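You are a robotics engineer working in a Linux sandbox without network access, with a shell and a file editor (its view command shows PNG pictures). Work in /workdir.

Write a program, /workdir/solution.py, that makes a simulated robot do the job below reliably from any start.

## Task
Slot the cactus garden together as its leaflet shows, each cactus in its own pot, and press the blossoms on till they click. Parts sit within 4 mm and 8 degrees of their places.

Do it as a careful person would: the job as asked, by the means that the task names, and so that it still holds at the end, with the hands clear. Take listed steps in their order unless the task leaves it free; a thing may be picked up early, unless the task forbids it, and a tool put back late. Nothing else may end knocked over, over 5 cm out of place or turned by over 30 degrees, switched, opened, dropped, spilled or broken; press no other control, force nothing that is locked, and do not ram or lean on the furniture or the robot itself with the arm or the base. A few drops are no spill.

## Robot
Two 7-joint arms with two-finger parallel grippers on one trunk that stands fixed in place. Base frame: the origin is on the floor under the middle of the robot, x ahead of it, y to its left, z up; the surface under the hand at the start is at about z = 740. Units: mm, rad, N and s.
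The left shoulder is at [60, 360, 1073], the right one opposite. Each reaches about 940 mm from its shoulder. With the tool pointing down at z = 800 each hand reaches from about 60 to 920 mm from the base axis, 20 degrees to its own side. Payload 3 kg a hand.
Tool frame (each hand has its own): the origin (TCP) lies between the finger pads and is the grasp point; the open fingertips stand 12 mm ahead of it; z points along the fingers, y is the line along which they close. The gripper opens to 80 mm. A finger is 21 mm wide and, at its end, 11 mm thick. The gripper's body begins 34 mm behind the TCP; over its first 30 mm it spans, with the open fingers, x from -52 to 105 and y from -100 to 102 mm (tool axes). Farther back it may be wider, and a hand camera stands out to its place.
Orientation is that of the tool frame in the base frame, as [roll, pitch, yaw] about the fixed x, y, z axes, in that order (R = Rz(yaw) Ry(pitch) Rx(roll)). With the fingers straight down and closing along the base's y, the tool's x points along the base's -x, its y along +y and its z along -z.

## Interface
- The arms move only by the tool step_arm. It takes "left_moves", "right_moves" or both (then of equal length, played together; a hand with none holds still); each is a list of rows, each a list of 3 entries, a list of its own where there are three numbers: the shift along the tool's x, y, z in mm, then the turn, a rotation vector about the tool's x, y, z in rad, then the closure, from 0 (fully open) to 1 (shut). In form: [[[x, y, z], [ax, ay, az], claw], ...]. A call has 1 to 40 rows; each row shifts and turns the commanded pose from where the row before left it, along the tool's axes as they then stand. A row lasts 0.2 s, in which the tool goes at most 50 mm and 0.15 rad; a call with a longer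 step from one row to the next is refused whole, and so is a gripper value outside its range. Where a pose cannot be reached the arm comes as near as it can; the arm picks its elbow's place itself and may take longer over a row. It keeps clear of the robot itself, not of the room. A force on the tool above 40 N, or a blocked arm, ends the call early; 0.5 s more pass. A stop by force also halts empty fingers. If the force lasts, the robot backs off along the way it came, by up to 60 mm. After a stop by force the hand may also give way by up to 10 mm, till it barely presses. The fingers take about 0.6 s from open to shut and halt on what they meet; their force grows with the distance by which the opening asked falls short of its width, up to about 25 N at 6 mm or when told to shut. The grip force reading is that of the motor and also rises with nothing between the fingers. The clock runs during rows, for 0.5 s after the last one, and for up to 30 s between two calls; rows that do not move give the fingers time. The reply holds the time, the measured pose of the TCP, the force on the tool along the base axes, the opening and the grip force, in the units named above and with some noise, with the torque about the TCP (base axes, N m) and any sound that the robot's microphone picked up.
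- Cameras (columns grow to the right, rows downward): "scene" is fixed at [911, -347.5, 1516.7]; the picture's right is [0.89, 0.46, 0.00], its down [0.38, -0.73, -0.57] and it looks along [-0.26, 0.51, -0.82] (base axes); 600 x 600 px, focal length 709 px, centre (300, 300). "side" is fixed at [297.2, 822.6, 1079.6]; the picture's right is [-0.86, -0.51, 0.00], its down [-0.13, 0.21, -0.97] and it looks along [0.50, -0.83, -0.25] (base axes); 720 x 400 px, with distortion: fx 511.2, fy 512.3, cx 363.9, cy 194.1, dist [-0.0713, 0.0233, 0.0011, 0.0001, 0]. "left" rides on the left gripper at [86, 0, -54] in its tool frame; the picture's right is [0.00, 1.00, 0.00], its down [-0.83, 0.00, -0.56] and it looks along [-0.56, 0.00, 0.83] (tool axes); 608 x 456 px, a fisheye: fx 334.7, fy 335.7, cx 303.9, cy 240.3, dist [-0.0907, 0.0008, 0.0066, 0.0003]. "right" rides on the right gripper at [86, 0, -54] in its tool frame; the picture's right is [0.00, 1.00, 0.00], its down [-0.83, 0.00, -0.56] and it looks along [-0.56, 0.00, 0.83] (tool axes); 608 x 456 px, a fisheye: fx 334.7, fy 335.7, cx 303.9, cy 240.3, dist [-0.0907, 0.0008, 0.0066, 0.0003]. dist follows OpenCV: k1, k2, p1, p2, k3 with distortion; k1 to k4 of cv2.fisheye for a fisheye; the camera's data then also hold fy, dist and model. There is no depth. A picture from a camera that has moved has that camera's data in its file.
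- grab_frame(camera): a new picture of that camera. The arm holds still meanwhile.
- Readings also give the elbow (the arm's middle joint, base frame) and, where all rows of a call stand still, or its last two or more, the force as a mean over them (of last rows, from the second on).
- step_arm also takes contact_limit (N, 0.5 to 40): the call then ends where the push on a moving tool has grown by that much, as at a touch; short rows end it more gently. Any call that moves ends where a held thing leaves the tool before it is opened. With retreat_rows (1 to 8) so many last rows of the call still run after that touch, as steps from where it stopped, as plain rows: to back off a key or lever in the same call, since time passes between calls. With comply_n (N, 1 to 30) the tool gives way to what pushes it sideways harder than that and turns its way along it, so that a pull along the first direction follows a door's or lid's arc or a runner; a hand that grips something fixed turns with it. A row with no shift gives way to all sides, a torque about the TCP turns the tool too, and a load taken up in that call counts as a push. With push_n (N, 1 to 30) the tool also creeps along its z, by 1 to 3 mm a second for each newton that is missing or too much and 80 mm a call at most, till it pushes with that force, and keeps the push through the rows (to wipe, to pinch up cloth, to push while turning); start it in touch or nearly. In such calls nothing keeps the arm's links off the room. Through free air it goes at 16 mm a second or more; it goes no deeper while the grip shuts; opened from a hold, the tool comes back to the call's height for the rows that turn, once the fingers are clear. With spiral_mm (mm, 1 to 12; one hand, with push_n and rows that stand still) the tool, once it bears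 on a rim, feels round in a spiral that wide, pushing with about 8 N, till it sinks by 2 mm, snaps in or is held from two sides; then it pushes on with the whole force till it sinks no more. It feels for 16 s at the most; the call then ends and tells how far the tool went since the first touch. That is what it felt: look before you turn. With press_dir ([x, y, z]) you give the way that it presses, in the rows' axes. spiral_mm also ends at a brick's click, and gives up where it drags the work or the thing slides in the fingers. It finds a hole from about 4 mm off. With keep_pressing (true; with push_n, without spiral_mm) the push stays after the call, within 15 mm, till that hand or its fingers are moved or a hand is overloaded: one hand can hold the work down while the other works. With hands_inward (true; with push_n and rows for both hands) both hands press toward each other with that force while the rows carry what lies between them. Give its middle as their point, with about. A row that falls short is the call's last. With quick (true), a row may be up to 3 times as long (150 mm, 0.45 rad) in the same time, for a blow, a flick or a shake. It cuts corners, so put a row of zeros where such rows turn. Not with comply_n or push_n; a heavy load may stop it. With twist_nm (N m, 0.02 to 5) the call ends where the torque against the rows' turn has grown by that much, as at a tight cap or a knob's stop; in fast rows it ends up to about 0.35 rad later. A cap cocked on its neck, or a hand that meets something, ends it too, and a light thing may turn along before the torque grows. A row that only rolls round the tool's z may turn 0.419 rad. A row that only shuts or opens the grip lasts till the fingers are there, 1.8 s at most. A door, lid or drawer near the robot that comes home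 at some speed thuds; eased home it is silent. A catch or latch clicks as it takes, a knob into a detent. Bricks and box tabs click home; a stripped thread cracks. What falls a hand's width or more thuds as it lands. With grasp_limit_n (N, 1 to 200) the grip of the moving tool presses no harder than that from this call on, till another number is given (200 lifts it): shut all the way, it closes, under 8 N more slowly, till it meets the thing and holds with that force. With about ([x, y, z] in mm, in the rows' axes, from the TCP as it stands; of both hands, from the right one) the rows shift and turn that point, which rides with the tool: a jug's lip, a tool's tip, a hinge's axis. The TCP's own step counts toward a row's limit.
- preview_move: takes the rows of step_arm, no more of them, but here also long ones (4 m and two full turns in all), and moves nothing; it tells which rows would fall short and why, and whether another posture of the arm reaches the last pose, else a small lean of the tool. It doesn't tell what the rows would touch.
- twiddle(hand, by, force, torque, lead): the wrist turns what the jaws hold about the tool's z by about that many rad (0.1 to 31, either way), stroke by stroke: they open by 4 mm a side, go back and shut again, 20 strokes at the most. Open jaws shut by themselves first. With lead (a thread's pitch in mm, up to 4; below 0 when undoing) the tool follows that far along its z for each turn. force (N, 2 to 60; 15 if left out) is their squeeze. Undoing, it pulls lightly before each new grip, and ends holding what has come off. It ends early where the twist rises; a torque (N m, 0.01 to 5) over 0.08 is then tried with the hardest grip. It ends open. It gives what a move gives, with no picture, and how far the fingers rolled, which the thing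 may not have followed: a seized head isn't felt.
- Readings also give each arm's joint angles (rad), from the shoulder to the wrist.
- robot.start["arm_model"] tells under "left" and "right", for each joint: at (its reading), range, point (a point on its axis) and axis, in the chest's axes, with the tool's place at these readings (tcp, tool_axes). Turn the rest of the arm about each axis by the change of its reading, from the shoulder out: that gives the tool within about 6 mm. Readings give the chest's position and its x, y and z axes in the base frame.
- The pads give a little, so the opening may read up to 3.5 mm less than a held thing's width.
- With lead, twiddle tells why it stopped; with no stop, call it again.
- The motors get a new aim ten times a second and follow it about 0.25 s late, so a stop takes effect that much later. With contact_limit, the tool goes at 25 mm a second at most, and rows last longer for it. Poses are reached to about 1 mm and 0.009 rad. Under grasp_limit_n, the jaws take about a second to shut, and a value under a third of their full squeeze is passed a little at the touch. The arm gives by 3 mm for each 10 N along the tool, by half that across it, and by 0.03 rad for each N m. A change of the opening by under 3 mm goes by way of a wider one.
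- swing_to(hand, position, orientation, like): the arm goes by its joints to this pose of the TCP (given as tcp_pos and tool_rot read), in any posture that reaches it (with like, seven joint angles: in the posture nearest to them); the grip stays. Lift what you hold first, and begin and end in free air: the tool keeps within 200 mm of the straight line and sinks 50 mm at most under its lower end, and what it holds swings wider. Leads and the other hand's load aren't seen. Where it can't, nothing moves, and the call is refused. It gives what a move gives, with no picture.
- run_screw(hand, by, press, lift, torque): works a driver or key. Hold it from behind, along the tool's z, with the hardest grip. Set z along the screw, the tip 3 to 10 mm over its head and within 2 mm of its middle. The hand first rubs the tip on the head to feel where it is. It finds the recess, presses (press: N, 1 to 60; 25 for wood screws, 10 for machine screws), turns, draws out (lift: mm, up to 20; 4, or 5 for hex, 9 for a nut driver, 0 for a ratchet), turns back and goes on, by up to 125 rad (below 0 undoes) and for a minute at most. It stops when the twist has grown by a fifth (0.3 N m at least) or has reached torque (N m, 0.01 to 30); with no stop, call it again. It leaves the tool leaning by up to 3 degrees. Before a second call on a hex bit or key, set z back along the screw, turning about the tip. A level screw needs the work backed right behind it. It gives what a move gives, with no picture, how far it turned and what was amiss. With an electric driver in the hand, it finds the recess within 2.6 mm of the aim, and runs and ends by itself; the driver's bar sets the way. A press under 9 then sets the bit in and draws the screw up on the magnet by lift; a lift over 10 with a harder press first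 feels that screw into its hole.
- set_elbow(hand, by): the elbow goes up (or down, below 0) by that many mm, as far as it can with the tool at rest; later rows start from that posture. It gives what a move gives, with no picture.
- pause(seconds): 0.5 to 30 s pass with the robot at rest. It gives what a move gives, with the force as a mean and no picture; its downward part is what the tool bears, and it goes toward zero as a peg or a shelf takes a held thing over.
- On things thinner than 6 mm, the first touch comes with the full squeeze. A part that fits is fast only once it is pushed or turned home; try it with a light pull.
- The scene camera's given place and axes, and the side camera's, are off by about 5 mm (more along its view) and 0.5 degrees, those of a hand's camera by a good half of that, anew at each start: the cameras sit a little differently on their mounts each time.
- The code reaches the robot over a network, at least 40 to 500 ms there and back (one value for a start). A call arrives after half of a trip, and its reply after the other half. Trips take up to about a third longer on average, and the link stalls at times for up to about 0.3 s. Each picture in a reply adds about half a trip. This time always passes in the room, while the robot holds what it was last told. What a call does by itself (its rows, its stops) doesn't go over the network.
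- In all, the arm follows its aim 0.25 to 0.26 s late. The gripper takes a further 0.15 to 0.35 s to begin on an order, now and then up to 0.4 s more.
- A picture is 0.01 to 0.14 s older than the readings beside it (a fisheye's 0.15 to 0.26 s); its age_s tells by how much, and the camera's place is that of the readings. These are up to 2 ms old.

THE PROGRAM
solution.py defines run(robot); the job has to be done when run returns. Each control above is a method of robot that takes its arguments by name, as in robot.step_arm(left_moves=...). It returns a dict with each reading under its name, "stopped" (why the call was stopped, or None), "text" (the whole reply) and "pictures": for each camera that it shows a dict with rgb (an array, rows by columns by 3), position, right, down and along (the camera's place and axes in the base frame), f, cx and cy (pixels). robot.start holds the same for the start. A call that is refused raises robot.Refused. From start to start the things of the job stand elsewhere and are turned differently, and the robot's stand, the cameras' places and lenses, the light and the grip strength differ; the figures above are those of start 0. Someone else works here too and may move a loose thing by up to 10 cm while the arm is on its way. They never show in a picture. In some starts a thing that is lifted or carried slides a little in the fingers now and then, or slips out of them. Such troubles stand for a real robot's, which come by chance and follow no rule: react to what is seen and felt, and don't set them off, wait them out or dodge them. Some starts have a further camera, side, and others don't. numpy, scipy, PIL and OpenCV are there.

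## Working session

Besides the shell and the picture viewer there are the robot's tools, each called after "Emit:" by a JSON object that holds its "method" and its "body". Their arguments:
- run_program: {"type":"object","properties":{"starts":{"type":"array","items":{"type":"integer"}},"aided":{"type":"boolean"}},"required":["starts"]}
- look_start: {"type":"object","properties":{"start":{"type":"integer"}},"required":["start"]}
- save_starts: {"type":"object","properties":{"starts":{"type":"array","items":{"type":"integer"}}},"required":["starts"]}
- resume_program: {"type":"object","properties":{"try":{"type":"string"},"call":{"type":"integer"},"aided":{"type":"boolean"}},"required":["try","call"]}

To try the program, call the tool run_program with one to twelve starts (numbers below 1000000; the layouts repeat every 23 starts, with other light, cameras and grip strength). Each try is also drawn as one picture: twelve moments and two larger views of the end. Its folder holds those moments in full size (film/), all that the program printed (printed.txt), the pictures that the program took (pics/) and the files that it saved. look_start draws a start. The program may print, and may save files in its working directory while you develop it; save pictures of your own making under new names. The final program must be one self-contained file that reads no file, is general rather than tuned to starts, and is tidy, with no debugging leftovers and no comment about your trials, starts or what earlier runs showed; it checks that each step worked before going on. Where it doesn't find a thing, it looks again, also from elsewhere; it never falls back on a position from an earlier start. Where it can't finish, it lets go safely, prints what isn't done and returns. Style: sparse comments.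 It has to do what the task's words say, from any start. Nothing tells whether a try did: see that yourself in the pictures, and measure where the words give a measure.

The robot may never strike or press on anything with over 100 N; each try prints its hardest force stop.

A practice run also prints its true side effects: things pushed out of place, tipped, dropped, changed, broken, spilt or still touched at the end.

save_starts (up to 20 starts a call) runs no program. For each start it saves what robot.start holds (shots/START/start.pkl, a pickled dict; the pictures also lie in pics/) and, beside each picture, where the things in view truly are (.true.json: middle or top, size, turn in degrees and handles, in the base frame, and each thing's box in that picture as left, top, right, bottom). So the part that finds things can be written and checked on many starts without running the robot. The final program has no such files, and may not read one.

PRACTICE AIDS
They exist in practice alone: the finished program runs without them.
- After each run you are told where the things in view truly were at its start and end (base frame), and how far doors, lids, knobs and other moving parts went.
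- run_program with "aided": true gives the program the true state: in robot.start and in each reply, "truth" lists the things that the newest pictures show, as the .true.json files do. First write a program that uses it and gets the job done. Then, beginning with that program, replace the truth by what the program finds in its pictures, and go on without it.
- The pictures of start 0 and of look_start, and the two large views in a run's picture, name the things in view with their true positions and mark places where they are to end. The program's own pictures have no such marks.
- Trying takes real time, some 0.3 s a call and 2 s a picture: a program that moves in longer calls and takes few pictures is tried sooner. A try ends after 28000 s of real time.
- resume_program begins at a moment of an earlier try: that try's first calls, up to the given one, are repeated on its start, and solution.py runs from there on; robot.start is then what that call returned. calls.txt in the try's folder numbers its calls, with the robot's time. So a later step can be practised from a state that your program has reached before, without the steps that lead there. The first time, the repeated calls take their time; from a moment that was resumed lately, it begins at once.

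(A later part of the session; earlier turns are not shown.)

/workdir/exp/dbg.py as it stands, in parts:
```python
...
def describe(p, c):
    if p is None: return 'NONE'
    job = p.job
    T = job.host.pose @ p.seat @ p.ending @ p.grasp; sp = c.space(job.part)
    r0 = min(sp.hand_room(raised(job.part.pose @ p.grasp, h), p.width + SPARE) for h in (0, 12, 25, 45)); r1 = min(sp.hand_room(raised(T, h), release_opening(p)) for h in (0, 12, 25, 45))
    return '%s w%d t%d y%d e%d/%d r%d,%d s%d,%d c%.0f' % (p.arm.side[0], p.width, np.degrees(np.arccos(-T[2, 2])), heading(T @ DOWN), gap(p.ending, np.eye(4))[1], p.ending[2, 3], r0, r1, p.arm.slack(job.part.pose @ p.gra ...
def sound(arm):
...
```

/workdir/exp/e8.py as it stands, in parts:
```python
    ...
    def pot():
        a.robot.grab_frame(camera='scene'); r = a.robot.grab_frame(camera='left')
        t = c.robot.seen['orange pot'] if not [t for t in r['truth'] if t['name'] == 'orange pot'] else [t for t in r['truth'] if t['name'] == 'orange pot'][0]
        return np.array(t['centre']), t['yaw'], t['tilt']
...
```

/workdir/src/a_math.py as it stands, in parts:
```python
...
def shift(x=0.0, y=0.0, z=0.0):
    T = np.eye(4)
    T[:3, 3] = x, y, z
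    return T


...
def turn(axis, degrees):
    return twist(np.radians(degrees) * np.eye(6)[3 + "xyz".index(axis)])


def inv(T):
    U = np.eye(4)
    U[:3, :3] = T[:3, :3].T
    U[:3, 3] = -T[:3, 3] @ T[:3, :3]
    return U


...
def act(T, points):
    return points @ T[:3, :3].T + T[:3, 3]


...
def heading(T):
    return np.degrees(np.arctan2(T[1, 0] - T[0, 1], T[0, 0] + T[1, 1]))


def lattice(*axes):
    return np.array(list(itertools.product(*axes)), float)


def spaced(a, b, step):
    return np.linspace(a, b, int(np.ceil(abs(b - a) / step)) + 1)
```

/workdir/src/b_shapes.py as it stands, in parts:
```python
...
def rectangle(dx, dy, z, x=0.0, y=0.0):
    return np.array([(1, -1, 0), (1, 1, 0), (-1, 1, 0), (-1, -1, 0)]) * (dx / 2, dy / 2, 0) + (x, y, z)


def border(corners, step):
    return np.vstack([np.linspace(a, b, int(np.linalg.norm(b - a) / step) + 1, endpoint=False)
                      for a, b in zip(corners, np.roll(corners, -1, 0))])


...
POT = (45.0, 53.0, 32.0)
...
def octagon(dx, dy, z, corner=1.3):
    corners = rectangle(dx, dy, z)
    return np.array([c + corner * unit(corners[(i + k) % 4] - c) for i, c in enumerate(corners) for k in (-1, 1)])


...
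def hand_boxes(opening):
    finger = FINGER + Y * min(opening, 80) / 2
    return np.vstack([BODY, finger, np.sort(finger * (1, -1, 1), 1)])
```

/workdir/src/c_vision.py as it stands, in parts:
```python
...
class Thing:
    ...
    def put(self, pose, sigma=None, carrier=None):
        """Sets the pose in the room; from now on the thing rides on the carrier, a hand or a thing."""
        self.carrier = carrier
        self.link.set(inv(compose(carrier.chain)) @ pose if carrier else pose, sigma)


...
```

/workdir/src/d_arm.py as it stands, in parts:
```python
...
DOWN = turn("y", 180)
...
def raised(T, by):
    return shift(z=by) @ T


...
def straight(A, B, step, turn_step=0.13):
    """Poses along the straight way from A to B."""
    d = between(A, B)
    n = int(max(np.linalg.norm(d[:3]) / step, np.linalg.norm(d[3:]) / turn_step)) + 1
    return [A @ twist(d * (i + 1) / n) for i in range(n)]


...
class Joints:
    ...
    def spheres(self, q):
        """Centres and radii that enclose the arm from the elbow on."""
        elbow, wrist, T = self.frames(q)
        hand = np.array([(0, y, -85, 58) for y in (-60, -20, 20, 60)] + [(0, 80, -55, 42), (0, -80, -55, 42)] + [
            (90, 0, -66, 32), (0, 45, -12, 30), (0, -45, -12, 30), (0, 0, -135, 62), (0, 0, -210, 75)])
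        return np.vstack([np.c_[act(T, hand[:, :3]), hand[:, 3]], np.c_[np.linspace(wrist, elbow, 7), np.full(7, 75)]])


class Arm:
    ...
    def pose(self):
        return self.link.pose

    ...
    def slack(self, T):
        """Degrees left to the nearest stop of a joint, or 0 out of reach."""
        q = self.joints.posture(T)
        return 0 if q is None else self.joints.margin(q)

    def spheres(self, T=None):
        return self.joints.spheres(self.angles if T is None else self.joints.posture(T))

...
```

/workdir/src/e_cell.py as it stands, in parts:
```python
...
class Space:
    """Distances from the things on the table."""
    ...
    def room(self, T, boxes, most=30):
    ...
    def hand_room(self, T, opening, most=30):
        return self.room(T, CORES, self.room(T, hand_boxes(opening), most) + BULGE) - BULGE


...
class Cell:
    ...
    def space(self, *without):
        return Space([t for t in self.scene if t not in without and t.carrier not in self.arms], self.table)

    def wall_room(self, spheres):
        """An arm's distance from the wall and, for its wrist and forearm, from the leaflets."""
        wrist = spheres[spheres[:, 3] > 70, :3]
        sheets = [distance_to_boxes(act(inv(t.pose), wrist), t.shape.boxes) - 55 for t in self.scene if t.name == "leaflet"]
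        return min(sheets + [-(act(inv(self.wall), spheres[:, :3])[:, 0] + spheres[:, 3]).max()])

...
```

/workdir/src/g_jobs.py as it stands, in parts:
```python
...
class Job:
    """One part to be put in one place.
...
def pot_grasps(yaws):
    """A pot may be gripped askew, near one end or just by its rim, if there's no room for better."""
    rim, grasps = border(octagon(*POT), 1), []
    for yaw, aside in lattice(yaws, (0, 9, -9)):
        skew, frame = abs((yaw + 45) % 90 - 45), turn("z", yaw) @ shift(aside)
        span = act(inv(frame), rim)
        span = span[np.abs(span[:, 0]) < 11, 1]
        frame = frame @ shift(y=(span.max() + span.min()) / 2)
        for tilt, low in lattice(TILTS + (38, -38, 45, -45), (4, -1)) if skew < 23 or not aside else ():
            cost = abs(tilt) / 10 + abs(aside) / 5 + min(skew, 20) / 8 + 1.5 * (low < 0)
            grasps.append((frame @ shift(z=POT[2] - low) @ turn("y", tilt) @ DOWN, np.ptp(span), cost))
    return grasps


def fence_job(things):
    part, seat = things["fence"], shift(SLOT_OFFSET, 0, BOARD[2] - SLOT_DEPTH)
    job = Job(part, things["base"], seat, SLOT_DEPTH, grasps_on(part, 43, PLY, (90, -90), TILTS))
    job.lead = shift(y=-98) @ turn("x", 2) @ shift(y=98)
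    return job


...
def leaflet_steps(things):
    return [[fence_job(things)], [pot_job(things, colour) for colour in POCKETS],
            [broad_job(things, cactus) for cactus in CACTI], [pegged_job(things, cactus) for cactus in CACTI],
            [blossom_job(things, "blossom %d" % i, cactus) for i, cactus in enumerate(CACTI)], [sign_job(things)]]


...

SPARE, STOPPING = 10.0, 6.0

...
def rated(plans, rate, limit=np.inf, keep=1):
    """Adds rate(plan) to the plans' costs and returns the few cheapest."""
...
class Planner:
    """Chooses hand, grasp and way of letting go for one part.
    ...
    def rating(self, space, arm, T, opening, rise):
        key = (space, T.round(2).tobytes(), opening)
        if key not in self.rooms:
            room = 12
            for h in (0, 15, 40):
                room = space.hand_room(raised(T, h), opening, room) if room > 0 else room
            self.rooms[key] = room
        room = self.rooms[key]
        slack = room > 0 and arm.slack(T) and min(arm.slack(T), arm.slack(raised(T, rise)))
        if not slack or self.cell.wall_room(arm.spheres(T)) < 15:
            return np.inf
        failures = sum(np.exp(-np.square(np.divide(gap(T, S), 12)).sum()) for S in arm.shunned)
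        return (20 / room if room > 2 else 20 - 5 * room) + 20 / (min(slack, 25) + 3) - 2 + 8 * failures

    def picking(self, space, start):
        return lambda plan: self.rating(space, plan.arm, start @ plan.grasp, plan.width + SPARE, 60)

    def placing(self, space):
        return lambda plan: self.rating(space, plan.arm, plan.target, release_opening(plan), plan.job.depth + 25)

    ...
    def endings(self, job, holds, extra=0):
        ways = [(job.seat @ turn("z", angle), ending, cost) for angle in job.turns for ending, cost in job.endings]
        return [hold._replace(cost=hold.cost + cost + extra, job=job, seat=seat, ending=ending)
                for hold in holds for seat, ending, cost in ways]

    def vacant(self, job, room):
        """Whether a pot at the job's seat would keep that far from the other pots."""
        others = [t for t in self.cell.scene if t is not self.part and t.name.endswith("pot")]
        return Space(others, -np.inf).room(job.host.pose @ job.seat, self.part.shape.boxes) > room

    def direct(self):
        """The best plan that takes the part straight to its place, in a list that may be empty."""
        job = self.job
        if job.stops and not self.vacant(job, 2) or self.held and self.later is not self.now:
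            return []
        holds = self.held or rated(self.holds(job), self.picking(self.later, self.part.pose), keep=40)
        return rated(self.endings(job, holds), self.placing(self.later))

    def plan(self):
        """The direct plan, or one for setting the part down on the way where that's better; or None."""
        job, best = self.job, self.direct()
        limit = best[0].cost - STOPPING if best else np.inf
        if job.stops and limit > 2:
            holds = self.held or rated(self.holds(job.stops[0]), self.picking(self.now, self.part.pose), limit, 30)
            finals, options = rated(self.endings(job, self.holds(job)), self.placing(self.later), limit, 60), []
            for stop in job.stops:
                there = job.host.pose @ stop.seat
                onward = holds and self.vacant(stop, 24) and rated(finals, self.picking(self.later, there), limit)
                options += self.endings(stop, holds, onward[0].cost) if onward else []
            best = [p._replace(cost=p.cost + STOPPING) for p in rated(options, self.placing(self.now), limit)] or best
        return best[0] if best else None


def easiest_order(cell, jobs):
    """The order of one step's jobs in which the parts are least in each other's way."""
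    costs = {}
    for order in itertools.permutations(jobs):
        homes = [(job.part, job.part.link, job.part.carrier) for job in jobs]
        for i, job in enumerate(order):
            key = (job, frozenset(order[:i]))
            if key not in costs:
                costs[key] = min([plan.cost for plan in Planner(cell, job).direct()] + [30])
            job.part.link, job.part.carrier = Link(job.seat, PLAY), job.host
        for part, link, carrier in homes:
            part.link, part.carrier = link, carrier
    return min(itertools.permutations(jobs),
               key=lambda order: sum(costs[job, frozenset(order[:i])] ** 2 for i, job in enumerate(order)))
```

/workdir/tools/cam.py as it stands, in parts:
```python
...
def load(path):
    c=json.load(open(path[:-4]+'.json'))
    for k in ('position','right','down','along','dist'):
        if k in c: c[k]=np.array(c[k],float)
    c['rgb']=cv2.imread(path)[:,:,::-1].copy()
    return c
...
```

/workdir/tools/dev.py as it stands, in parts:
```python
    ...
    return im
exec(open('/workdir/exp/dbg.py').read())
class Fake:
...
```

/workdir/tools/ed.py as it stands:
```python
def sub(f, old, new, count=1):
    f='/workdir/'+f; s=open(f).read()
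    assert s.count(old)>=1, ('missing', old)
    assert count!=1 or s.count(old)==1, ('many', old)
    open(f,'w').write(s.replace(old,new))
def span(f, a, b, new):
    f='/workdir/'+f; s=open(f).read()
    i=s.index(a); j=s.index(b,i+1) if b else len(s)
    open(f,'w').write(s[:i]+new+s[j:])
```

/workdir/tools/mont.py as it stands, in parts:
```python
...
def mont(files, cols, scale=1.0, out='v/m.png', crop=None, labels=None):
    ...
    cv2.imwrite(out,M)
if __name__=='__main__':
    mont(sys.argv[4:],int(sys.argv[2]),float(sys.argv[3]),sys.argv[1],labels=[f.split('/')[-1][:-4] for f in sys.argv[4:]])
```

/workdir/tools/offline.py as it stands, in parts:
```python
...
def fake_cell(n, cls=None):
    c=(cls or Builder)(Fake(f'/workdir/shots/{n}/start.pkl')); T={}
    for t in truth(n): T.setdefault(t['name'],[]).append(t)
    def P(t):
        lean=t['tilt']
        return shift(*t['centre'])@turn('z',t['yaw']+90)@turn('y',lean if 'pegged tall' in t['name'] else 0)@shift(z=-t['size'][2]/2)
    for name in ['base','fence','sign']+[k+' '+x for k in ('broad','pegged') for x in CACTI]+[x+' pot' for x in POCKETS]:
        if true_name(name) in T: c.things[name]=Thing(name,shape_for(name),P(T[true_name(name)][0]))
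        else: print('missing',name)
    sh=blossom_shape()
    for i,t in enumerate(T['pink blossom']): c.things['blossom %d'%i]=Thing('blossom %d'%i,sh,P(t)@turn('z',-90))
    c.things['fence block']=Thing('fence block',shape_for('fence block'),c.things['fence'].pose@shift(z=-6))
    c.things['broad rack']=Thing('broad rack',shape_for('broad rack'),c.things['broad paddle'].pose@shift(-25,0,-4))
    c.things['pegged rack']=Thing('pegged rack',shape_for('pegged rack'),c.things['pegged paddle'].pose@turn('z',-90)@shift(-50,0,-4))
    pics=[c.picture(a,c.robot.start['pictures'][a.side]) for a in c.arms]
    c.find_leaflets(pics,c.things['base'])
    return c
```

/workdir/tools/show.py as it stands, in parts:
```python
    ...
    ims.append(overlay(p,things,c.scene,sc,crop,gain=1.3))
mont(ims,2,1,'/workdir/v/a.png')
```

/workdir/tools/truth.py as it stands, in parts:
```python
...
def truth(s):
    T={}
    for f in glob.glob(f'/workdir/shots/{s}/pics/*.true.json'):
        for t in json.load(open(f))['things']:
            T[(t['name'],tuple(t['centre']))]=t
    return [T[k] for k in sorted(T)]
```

```bash
cd /workdir; export OMP_NUM_THREADS=1 OPENBLAS_NUM_THREADS=1; python - <<'E'
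exec(open('/workdir/tools/ed.py').read())
sub('src/g_jobs.py','cost = abs(tilt) / 10 + abs(aside) / 5 + min(skew, 20) / 8 + 1.5 * (low < 0)','cost = abs(tilt) / 10 + abs(aside) / 3 + min(skew, 20) / 6 + 3 * (low < 0)')
sub('src/g_jobs.py','''def fence_job(''','''def pot_touches():
    """Poses of the shut hand that press on the middle of a pot with an edge of the fingertips."""
    touches = []
    for yaw, tilt, roll in lattice(range(0, 360, 15), (0, 15, -15, 30, -30), (15, -15, 25, -25)):
        T = turn("z", yaw) @ turn("y", tilt) @ turn("x", roll) @ DOWN
        tips = act(T, lattice((-9, 9), (-9, 9), [12]))
        lowest = tips[tips[:, 2] < tips[:, 2].min() + 0.5].mean(0)
        touches.append((shift(*POT[2] * Z - lowest) @ T, 0, abs(tilt) / 15 + abs(roll) / 20))
    return touches


def fence_job(''')
sub('src/g_jobs.py','SPARE, STOPPING = 10.0, 6.0','SPARE, STOPPING, SLIDING = 10.0, 8.0, 4.0')
sub('src/g_jobs.py','return (20 / room if room > 2 else 20 - 5 * room) + 20 / (min(slack, 25) + 3) - 2 + 8 * failures','return 60 / room ** 2 + 8 / room + 20 / (min(slack, 25) + 3) - 1.75 + 8 * failures')
sub('src/g_jobs.py','room > 0 else room','room > 0.5 else room')
sub('src/g_jobs.py','slack = room > 0 and','slack = room > 0.5 and')
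span('src/g_jobs.py','    def plan(self):','def easiest_order','''    def stops(self, finals, limit):
        """The best plan for setting the pot down where it can be grasped anew for one of the finals."""
        job, options = self.job, []
        holds = self.held or rated(self.holds(job.stops[0]), self.picking(self.now, self.part.pose), limit - STOPPING, 30)
        for stop in job.stops:
            there = job.host.pose @ stop.seat
            onward = holds and self.vacant(stop, 24) and rated(finals, self.picking(self.later, there), limit - STOPPING)
            options += self.endings(stop, holds, onward[0].cost + STOPPING) if onward else []
        return rated(options, self.placing(self.now), limit)

    def slides(self, finals, limit):
        """The best plan for sliding the pot towards the middle, to where it's easier to grasp."""
        job, start, boxes = self.job, self.part.pose, self.part.shape.boxes
        floor, options = Space([t for t in self.cell.scene if t is not self.part], -np.inf), []
        inward = (job.host.pose @ shift(80) - start)[:2, 3]
        plain = [hold._replace(cost=hold.cost + finals[0].cost + STOPPING + 1)
                 for hold in self.holds(job.stops[0]) if hold.cost < 3]
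        touches = rated(self.holds(Job(self.part, job.host, start, 0, pot_touches())), self.picking(self.now, start),
                        limit - SLIDING - finals[0].cost, 40)
        for angle in np.degrees(np.arctan2(inward[1], inward[0])) + spaced(-80, 80, 10) if touches else ():
            for far in range(5, 125, 5):
                there = shift(*turn("z", angle)[:3, 0] * far) @ start
                if floor.room(there, boxes) < min(3, floor.room(start, boxes) + far / 20):
                    break
                if far in (15, 30, 50, 80, 120):
                    onward = rated(finals, self.picking(self.later, there), limit - SLIDING)
                    onward = rated(plain, self.picking(self.now, there), onward[0].cost if onward else limit - SLIDING) or onward
                    slide = Job(self.part, job.host, inv(job.host.pose) @ there, 0, (), (0,))
                    options += self.endings(slide, touches, onward[0].cost + SLIDING + far / 100) if onward else []
        return rated(options, lambda plan: max(
            self.rating(self.now, plan.arm, T, 0, 50) for T in straight(start @ plan.grasp, plan.target, 25)), limit)

    def plan(self):
        """The direct plan or, where that's better, one that brings a pot to an easier place first; or None."""
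        job, best = self.job, self.direct()
        finals = job.stops and rated(self.endings(job, self.holds(job)), self.placing(self.later), keep=60)
        if finals:
            for detour in [self.stops] if self.held else [self.slides, self.stops]:
                best = detour(finals, best[0].cost if best else np.inf) or best
        return best[0] if best else None


''')
sub('exp/dbg.py',"(' @%s/%d' % (job.seat[:3, 3].astype(int), heading(job.seat)) if job.depth == 0 else '')","(' SLIDE %s' % (inv(job.host.pose) @ job.part.pose - job.seat)[:2, 3].round().astype(int).__neg__() if not p.width else ' @%s/%d' % (job.seat[:2, 3].astype(int), heading(job.seat)) if job.depth == 0 else '')")
E
cat > tools/plans.py <<'E'
exec(open('/workdir/tools/offline.py').read())
def log(*a): pass
def simulate(c, only_pots=False, thresh=9):
    th=c.things; groups=leaflet_steps(th); out=[]; worst=0
    f=th['fence']
    def rooms(d): return min(map(int,d.split(' r')[1].split()[0].split(','))) if d!='NONE' else -9
    worst=30
    for j in groups[1]:
        for k in range(3):
            later=[t for t in c.scene if t is not f and not (t.carrier is th['base'] and t.name.endswith('pot'))]+[Thing('f',f.shape,th['base'].pose@groups[0][0].seat)]
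            p=Planner(c,j,later).plan()
            if not p or p.job.depth: break
            d=describe(p,c); worst=min(worst,rooms(d))
            out.append('PRE '+p.job.part.name[0]+': '+d); p.job.part.put(p.job.host.pose@p.seat,carrier=th['base'] if p.width else None)
    for g in groups[:2] if only_pots else groups:
        for j in easiest_order(c,g):
            for k in range(4):
                p=Planner(c,j).plan(); d=describe(p,c); worst=min(worst,rooms(d))
                if not p or p.job is not j or rooms(d)<5: out.append(j.part.name+': '+d)
                j.part.put(j.host.pose@(p.seat if p else j.seat))
                if not p or p.job is j: break
    return worst,out
if __name__=='__main__':
    for n in map(int,sys.argv[2:]):
        c=fake_cell(n); t0=time.time()
        w,out=simulate(c,sys.argv[1]=='pots')
        print(n,'%.0fs'%(time.time()-t0),'W',w,' | '.join(out),flush=True)
E
(python tools/plans.py pots 0 1 2 3 4 5 6 7 8 9 10 11 > /tmp/o1.txt 2>&1 &) ; timeout 550 python tools/plans.py pots 12 13 14 15 16 17 18 19 20 21 22 > /tmp/o2.txt 2>&1; sleep 20; cat /tmp/o1.txt /tmp/o2.txt
```

```text
0 18s W 3 PRE c: r w0 t38 y-70 e0/0 r15,10 s22,35 c26 SLIDE [-30  -1] | blue pot: l w53 t0 y0 e0/0 r4,9 s7,56 c8 | cream pot: r w53 t37 y180 e0/0 r3,8 s7,40 c18
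1 21s W 3 PRE b: r w67 t21 y-172 e0/0 r4,4 s19,42 c27 @[-36  82]/-29 | PRE o: l w67 t21 y-150 e0/0 r3,12 s33,36 c21 @[-36 -14]/-15 | PRE c: l w0 t15 y29 e0/0 r14,26 s13,31 c16 SLIDE [-17  47] | cream pot: l w53 t4 y0 e4/2 r9,3 s12,30 c16
2 29s W 3 PRE b: r w67 t45 y-45 e0/0 r6,9 s32,8 c35 @[-36  68]/0 | PRE o: l w67 t8 y134 e0/0 r6,8 s19,23 c18 @[-36 -14]/0 | PRE c: r w0 t15 y136 e0/0 r12,21 s18,26 c16 SLIDE [-14  -5] | PRE c: l w0 t14 y32 e0/0 r16,11 s12,29 c14 SLIDE [ 2 80] | blue pot: l w53 t13 y0 e13/5 r5,3 s54,44 c21
3 12s W 4 PRE b: l w67 t37 y-48 e0/0 r7,13 s23,20 c20 @[-36  82]/0 | cream pot: l w53 t0 y-3 e0/0 r4,9 s9,38 c8
4 19s W 3 PRE o: l w67 t37 y45 e0/0 r3,11 s15,28 c24 @[-36   0]/0 | PRE c: r w53 t15 y-14 e0/0 r8,6 s19,50 c20 @[-36 -82]/-15 | blue pot: r w53 t0 y1 e0/0 r9,3 s16,28 c12
5 17s W 3 PRE b: l w67 t37 y112 e0/0 r6,6 s25,52 c22 @[-36  82]/-29 | PRE o: l w60 t15 y-150 e0/0 r3,15 s9,42 c24 @[-36 -14]/15 | PRE c: l w0 t24 y30 e0/0 r17,17 s26,39 c10 SLIDE [-17  47]
6 12s W 4 PRE b: l w67 t29 y-29 e0/0 r4,12 s19,38 c19 @[-36  68]/15
7 22s W 2 PRE o: l w0 t28 y172 e0/0 r5,17 s5,16 c28 SLIDE [-15   3] | PRE c: r w53 t15 y-164 e0/0 r5,13 s12,36 c23 @[-36 -68]/15 | orange pot: l w53 t8 y-179 e0/0 r2,11 s6,41 c17
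8 16s W 4 PRE b: r w60 t0 y16 e0/0 r5,14 s4,34 c18 @[-36  68]/0 | PRE c: r w53 t15 y-164 e0/0 r5,13 s13,36 c18 @[-36 -68]/15 | blue pot: l w53 t0 y1 e0/0 r16,4 s52,47 c4
9 14s W 4 PRE b: r w67 t37 y-44 e0/0 r7,13 s33,25 c20 @[-36  68]/0 | PRE o: l w53 t8 y1 e0/0 r7,5 s20,47 c13 @[-36 -14]/0 | PRE c: r w0 t15 y133 e0/0 r12,19 s25,32 c11 SLIDE [ -4 -30] | blue pot: l w53 t0 y-179 e0/0 r4,9 s52,47 c5
10 8s W 5 
11 19s W 3 PRE b: r w55 t8 y-140 e0/0 r4,12 s15,26 c23 @[-36  68]/-29 | PRE o: l w67 t8 y-50 e0/0 r3,8 s21,32 c26 @[-36 -14]/89 | PRE c: r w0 t21 y-139 e0/0 r19,19 s15,26 c17 SLIDE [  -7 -120] | cream pot: r w53 t4 y2 e4/2 r8,4 s14,50 c12
12 14s W 4 PRE c: l w53 t15 y150 e0/0 r11,11 s17,17 c23 @[-36 -68]/-29 | cream pot: l w53 t13 y0 e13/5 r9,4 s31,37 c13
13 17s W 5 PRE o: l w0 t15 y-26 e0/0 r14,21 s22,22 c13 SLIDE [-21 -45] | PRE c: r w53 t15 y-178 e0/0 r5,13 s13,37 c19 @[-36 -68]/0
14 14s W 5 PRE b: r w51 t7 y-167 e0/0 r8,14 s16,23 c20 @[-36  68]/89 | PRE c: l w53 t8 y163 e0/0 r10,14 s18,36 c16 @[-36 -68]/-15
15 27s W -9 PRE b: r w65 t0 y10 e0/0 r4,12 s3,34 c19 @[-36  82]/-15 | PRE o: l w53 t8 y-162 e0/0 r7,12 s15,35 c11 @[-36 -14]/15 | PRE c: r w0 t25 y135 e0/0 r12,17 s26,37 c20 SLIDE [-19 -23] | PRE c: r w0 t15 y135 e0/0 r18,18 s27,25 c20 SLIDE [ 0 15] | PRE c: r w0 t15 y-30 e0/0 r18,18 s22,19 c20 SLIDE [ 0 15] | cream pot: NONE
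16 19s W 3 PRE b: r w67 t15 y-157 e0/0 r4,8 s23,36 c31 @[-36  68]/-15 | PRE o: l w0 t15 y-26 e0/0 r18,19 s22,21 c9 SLIDE [ -4 -15] | PRE c: l w53 t8 y180 e0/0 r6,15 s5,39 c13 @[-36 -68]/0 | blue pot: l w53 t15 y179 e13/5 r7,3 s54,53 c18
17 22s W -9 PRE b: l w0 t25 y42 e0/0 r17,13 s27,38 c22 SLIDE [-1 80] | PRE o: l w64 t37 y44 e0/0 r2,10 s32,41 c29 @[-36  14]/-15 | blue pot: NONE
18 20s W 2 PRE b: r w53 t8 y-151 e0/0 r7,9 s23,17 c32 @[-36  68]/29 | PRE c: r w53 t15 y179 e0/0 r5,13 s13,40 c14 @[-36 -68]/0 | blue pot: l w53 t15 y0 e13/5 r12,2 s54,29 c21
19 37s W 3 PRE b: r w48 t8 y170 e0/0 r9,6 s25,26 c25 @[-36  68]/89 | PRE o: l w0 t24 y139 e0/0 r8,3 s29,26 c136 SLIDE [  9 -49] | PRE o: l w67 t37 y43 e0/0 r5,5 s37,36 c23 @[-36 -14]/15 | PRE c: l w0 t24 y-48 e0/0 r17,11 s17,29 c20 SLIDE [ 8 80] | cream pot: l w53 t0 y-17 e0/0 r3,7 s6,47 c30 @[-36 -82]/-15 | cream pot: l w53 t0 y-17 e0/0 r6,7 s47,47 c24 @[-36 -82]/-15 | cream pot: l w53 t0 y-17 e0/0 r6,7 s47,47 c24 @[-36 -82]/-15 | cream pot: l w53 t0 y-17 e0/0 r6,7 s47,47 c24 @[-36 -82]/-15
20 22s W -9 PRE c: r w0 t15 y-37 e0/0 r12,19 s20,25 c16 SLIDE [-19  23] | PRE c: r w53 t8 y180 e0/0 r12,15 s16,49 c10 @[-36 -68]/0 | orange pot: NONE
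21 15s W 4 PRE b: l w56 t22 y155 e0/0 r4,12 s14,26 c25 @[-36  68]/-29
22 16s W -9 PRE c: r w53 t15 y176 e0/0 r5,13 s13,44 c13 @[-36 -68]/0 | orange pot: NONE
```

```bash
cd /workdir; export OMP_NUM_THREADS=1 OPENBLAS_NUM_THREADS=1; cat > tools/maps.py <<'E'
exec(open('/workdir/tools/offline.py').read())
def log(*a): pass
def draw(c,label,hands=()):
    im=np.full((330,640,3),255,np.uint8); B=inv(c.things['base'].pose)
    def px(P): P=act(B,P); return np.c_[320-P[:,1]*0.85,195-P[:,0]*0.85].astype(np.int32)
    for t in c.scene:
        col={'blue':(255,0,0),'orange':(0,120,255),'cream':(120,170,190)}.get(t.name.split()[0],(0,130,0) if t.shape.mask is not None else (110,110,110))
        for b in t.shape.boxes[:1]:
            cv2.polylines(im,[cv2.convexHull(px(act(t.pose,lattice(*b.T))))],True,col,2 if 'pot' in t.name else 1)
    for a in c.arms:
        P=lattice(range(-200,220,6),range(-370,370,6),[28]); W=act(inv(B),P)
        r=np.linalg.norm((W-a.shoulder)[:,:2],axis=1)
        for p in px(W[abs(r-790)<2]): cv2.circle(im,tuple(map(int,p)),1,(200,0,200),-1)
    for T in hands:
        for b in hand_boxes(60): cv2.polylines(im,[cv2.convexHull(px(act(T,lattice(*b.T))))],True,(0,0,255),1)
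    cv2.putText(im,str(label),(5,320),0,0.7,(0,0,0),2); cv2.rectangle(im,(0,0),(639,329),(0,0,0))
    return im
if __name__=='__main__':
    ims=[draw(fake_cell(int(n)),n) for n in sys.argv[1:]]
    mont(ims,3,0.8,'/workdir/v/a.png')
E
python tools/maps.py 15 17 20 22 19 7 18 1 11 2 4 5
```

```text
(no output)
```

View /workdir/v/a.png

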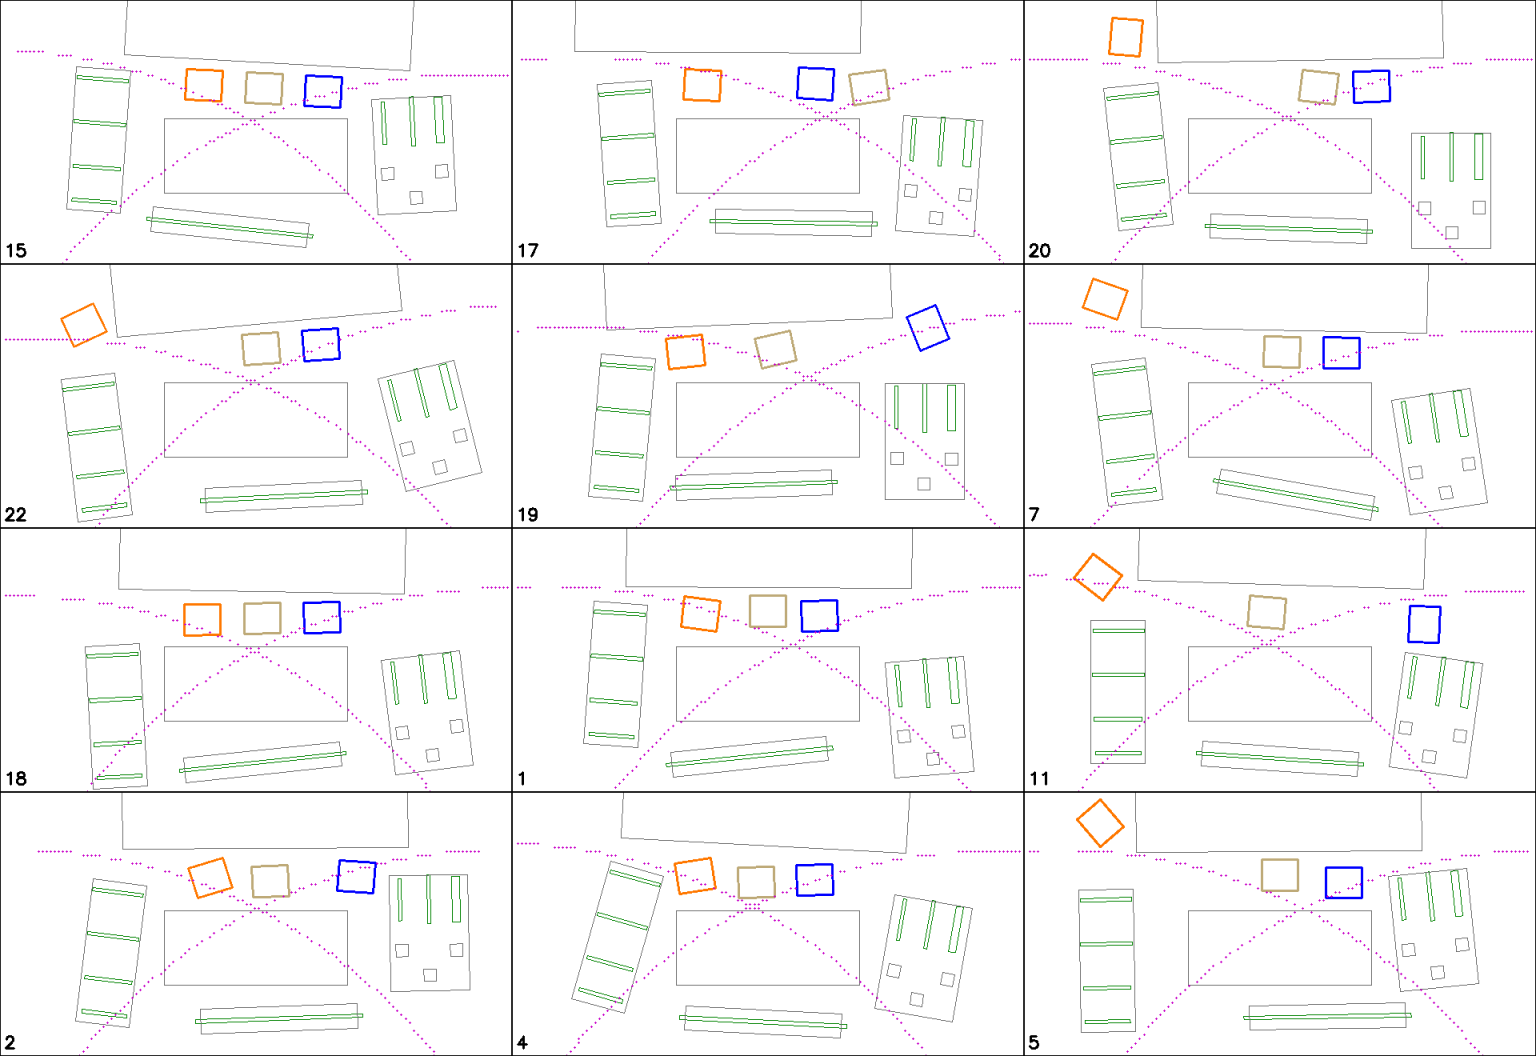

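```bash
cd /workdir; export OMP_NUM_THREADS=1 OPENBLAS_NUM_THREADS=1; python - <<'E'
exec(open('/workdir/tools/offline.py').read())
def log(*a): pass
for n in range(23):
    c=fake_cell(n); L=sorted([t.pose for t in c.scene if t.name=='leaflet'],key=lambda T:-T[1,3])[0]
    tr=[t for t in truth(n) if 'garden leaflet' in t['name']]
    print(n,L[:2,3].round(),round(np.degrees(np.arctan2(-L[0,1],L[1,1]))),tr[0]['centre'][:2] if tr else '',tr[0]['yaw'] if tr else '',end=' | ')
E
```

```text
0 [845. 128.] 0   | 1 [847.  34.] 0   | 2 [851. -12.] 0   | 3 [847.  83.] 2   | 4 [851. -14.] -2   | 5 [847.  36.] 0   | 6 [853. 136.] 1   | 7 [844. -17.] 0   | 8 [848.  -2.] -1   | 9 [849. -17.] 1   | 10 [ 680. -121.] 45   | 11 [850. -17.] 0   | 12 [851.  84.] 0   | 13 [845.  36.] 2   | 14 [854.  83.] 0   | 15 [850. -18.] 0   | 16 [845.  30.] 1   | 17 [857. 159.] 0   | 18 [852. -15.] -2   | 19 [845.  83.] 0   | 20 [848. -19.] 1   | 21 [850.  86.] -1   | 22 [848. -15.] 1   | 
```

```bash
cd /workdir; export OMP_NUM_THREADS=1 OPENBLAS_NUM_THREADS=1; python - <<'E'
exec(open('/workdir/tools/ed.py').read())
sub('tools/offline.py','''    return c
''','''    if n!=10:
        y=max(t.pose[1,3] for t in c.scene if t.name=='leaflet'); y=min((-15,35,85,135),key=lambda a:abs(a-y))
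        for i in range(2): c.things['leaflet %d'%i].put(shift(851,y-640*i,744)@turn('y',-60))
        c.wall=shift(1046,0,744)
    return c
''')
E
cat > /tmp/t8.py <<'E'
exec(open('/workdir/tools/offline.py').read())
def log(*a): pass
rim=border(octagon(*POT),1)
def best(c,pot,mode,rng):
    sp=c.space(pot)
    def score(p,bar):
        if mode=='touch':
            T=turn('z',p[0])@turn('y',p[1])@turn('x',p[2])@DOWN
            w=p[5]; tips=act(T,lattice((-9,9),(-9-w/2,9+w/2),[12])); low=tips[tips[:,2].argmin()]
            T=pot.pose@shift(*(np.r_[p[3],p[4],32]-low))@T; op=w; pen=abs(p[1])/30+abs(p[2])/30+abs(p[3])/8+abs(p[4])/8+w/40
        else:
            f=turn('z',p[0])@shift(p[3]); sp_=act(inv(f),rim); sp_=sp_[abs(sp_[:,0])<11,1]; w=np.ptp(sp_); f=f@shift(y=(sp_.max()+sp_.min())/2+p[4])
            T=pot.pose@f@shift(z=32+p[5])@turn('y',p[1])@turn('x',p[2])@DOWN; op=w+8+2*abs(p[4])
            if op>82: return -99,None
            pen=abs(p[1])/30+abs(p[2])/5+abs(p[3])/5+abs(p[4])/6+(p[5]+4)/3
        room=sp.hand_room(T,op,12)
        if room-pen<bar: return -99,None
        room=min(room,sp.hand_room(raised(T,15),op,12),sp.hand_room(raised(T,40),op,12))
        s,arm=max((min(a.slack(T),a.slack(raised(T,50))),i) for i,a in enumerate(c.arms))
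        if s<=0: return -99,None
        wr=c.wall_room(c.arms[arm].spheres(T))
        return min(room,wr)-pen-20/(s+1), '%s y%d t%d r%d x%d y%d z%d R%.0f s%.0f w%.0f'%('lr'[arm],(p[0]+heading(pot.pose)+180)%360-180,*p[1:],room,s,wr)
    lo,hi=(np.array([0,-50,-35,-10,-10,0]),np.array([360,50,35,10,10,80])) if mode=='touch' else (np.array([0,-55,0,-9,0,-4]),np.array([360,55,0,9,0,1])) if mode=='grasp' else (np.array([0,-55,-15,-9,-10,-4]),np.array([360,55,15,9,10,1]))
    pool=[]
    for p in rng.uniform(lo,hi,(1500,6)):
        v,t=score(p,pool[-1][0] if len(pool)>=5 else -50)
        if t: pool=sorted(pool+[(v,t,p)],key=lambda r:-r[0])[:5]
    out=[]
    for v,t,p in pool:
        for k in range(150):
            q=np.clip(p+rng.normal(size=6)*(hi-lo)*np.array([.025,.06,.1,.15,.15,.2])*(1-k/180),lo-(99,0,0,0,0,0),hi+(99,0,0,0,0,0))
            v2,t2=score(q,v)
            if v2>v: v,t,p=v2,t2,q
        out.append((v,t))
    return max(out)[1] if out else '-'
for a in sys.argv[1:]:
    n=int(a[:-1]); col={'b':'blue','o':'orange','c':'cream'}[a[-1]]
    c=fake_cell(n); pot=c.things[col+' pot']; rng=np.random.default_rng(0)
    print('%3s'%a,' | '.join('%-40s'%best(c,pot,m,rng) for m in ('grasp','free','touch')),flush=True)
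E
(python /tmp/t8.py 20o 22o 7o 5o 11o 19o > /tmp/o1.txt 2>&1 &) ; python /tmp/t8.py 17b 17o 15c 4o 1o 1b; sleep 5; cat /tmp/o1.txt
```

```text
17b l y141 t30 r0 x4 y0 z-3 R9 s23 w157      | l y-35 t-24 r0 x-6 y0 z-3 R9 s31 w152    | l y-23 t-20 r0 x0 y0 z0 R12 s24 w152    
17o l y-130 t45 r0 x0 y0 z-2 R6 s37 w153     | l y-130 t45 r0 x0 y0 z-2 R6 s37 w153     | l y-25 t-2 r19 x0 y0 z0 R12 s29 w127    
15c r y0 t-15 r0 x-1 y0 z1 R11 s15 w145      | r y-1 t-13 r0 x-3 y0 z-1 R9 s12 w140     | r y20 t-26 r0 x0 y0 z0 R12 s31 w166     
 4o l y-127 t35 r0 x6 y0 z0 R7 s20 w153      | l y-124 t36 r2 x2 y0 z0 R6 s20 w152      | l y-103 t29 r17 x0 y0 z0 R12 s25 w144   
 1o l y-135 t31 r0 x0 y0 z-3 R7 s33 w153     | l y29 t-18 r4 x0 y-1 z-3 R7 s30 w137     | l y139 t-1 r-19 x0 y0 z0 R12 s25 w143   
 1b r y37 t-15 r0 x-1 y0 z-1 R7 s26 w139     | r y-143 t8 r2 x2 y2 z-1 R7 s16 w129      | r y17 t-17 r0 x0 y0 z0 R12 s28 w157     
20o l y171 t17 r0 x0 y0 z-2 R-4 s17 w66      | l y167 t13 r2 x0 y-3 z-2 R-2 s10 w61     | l y-172 t16 r31 x-2 y0 z15 R12 s20 w62  
22o l y167 t6 r0 x8 y0 z0 R6 s16 w78         | l y164 t7 r3 x7 y-2 z-2 R7 s15 w76       | l y168 t15 r-1 x0 y0 z0 R12 s24 w75     
 7o l y160 t19 r0 x0 y0 z-3 R2 s18 w70       | l y159 t18 r6 x5 y-10 z-3 R6 s13 w67     | l y-179 t23 r17 x-1 y0 z0 R12 s26 w71   
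 5o l y-33 t-14 r0 x-3 y0 z-3 R8 s9 w86      | l y-29 t-12 r0 x-7 y1 z-3 R9 s9 w91      | l y178 t24 r17 x0 y0 z0 R12 s21 w68     
11o l y173 t1 r0 x3 y0 z0 R10 s11 w78        | l y169 t2 r5 x0 y0 z-2 R10 s7 w75        | l y178 t9 r0 x0 y0 z0 R12 s22 w78       
19o l y-125 t46 r0 x4 y0 z-4 R4 s34 w147     | l y-120 t45 r5 x2 y2 z-1 R5 s36 w150     | l y-35 t9 r19 x0 y0 z0 R12 s22 w117     
```

```bash
cd /workdir; export OMP_NUM_THREADS=1 OPENBLAS_NUM_THREADS=1; python - <<'E'
exec(open('/workdir/tools/offline.py').read())
def log(*a): pass
ours=('garden base','picket','yellow sign',' pot','cactus','blossom','slotted block','fence block')
rows={}
for n in range(23):
    if n==10: continue
    c=fake_cell(n); y0=c.things['leaflet 1'].pose[1,3]
    for f in glob.glob(f'/workdir/shots/{n}/pics/*.true.json'):
        d=json.load(open(f)); d=d if isinstance(d,list) else d.get('things',d)
        for t in d:
            if not any(o in t['name'] for o in ours) and 'centre' in t: rows.setdefault(t['name'],[]).append((t['centre'][0],t['centre'][1]-y0,t['centre'][2]+t['size'][2]/2-740,*t['size']))
for k,v in rows.items():
    v=np.array(v); print(k,len(v),'x',v[:,0].min(),v[:,0].max(),'y',v[:,1].min(),v[:,1].max(),'top',v[:,2].max(),v[0,3:])
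E
```

```text
black roller 32 x 665.0 665.0 y 261.0 261.0 top 74.0 [ 26.  26. 106.]
```

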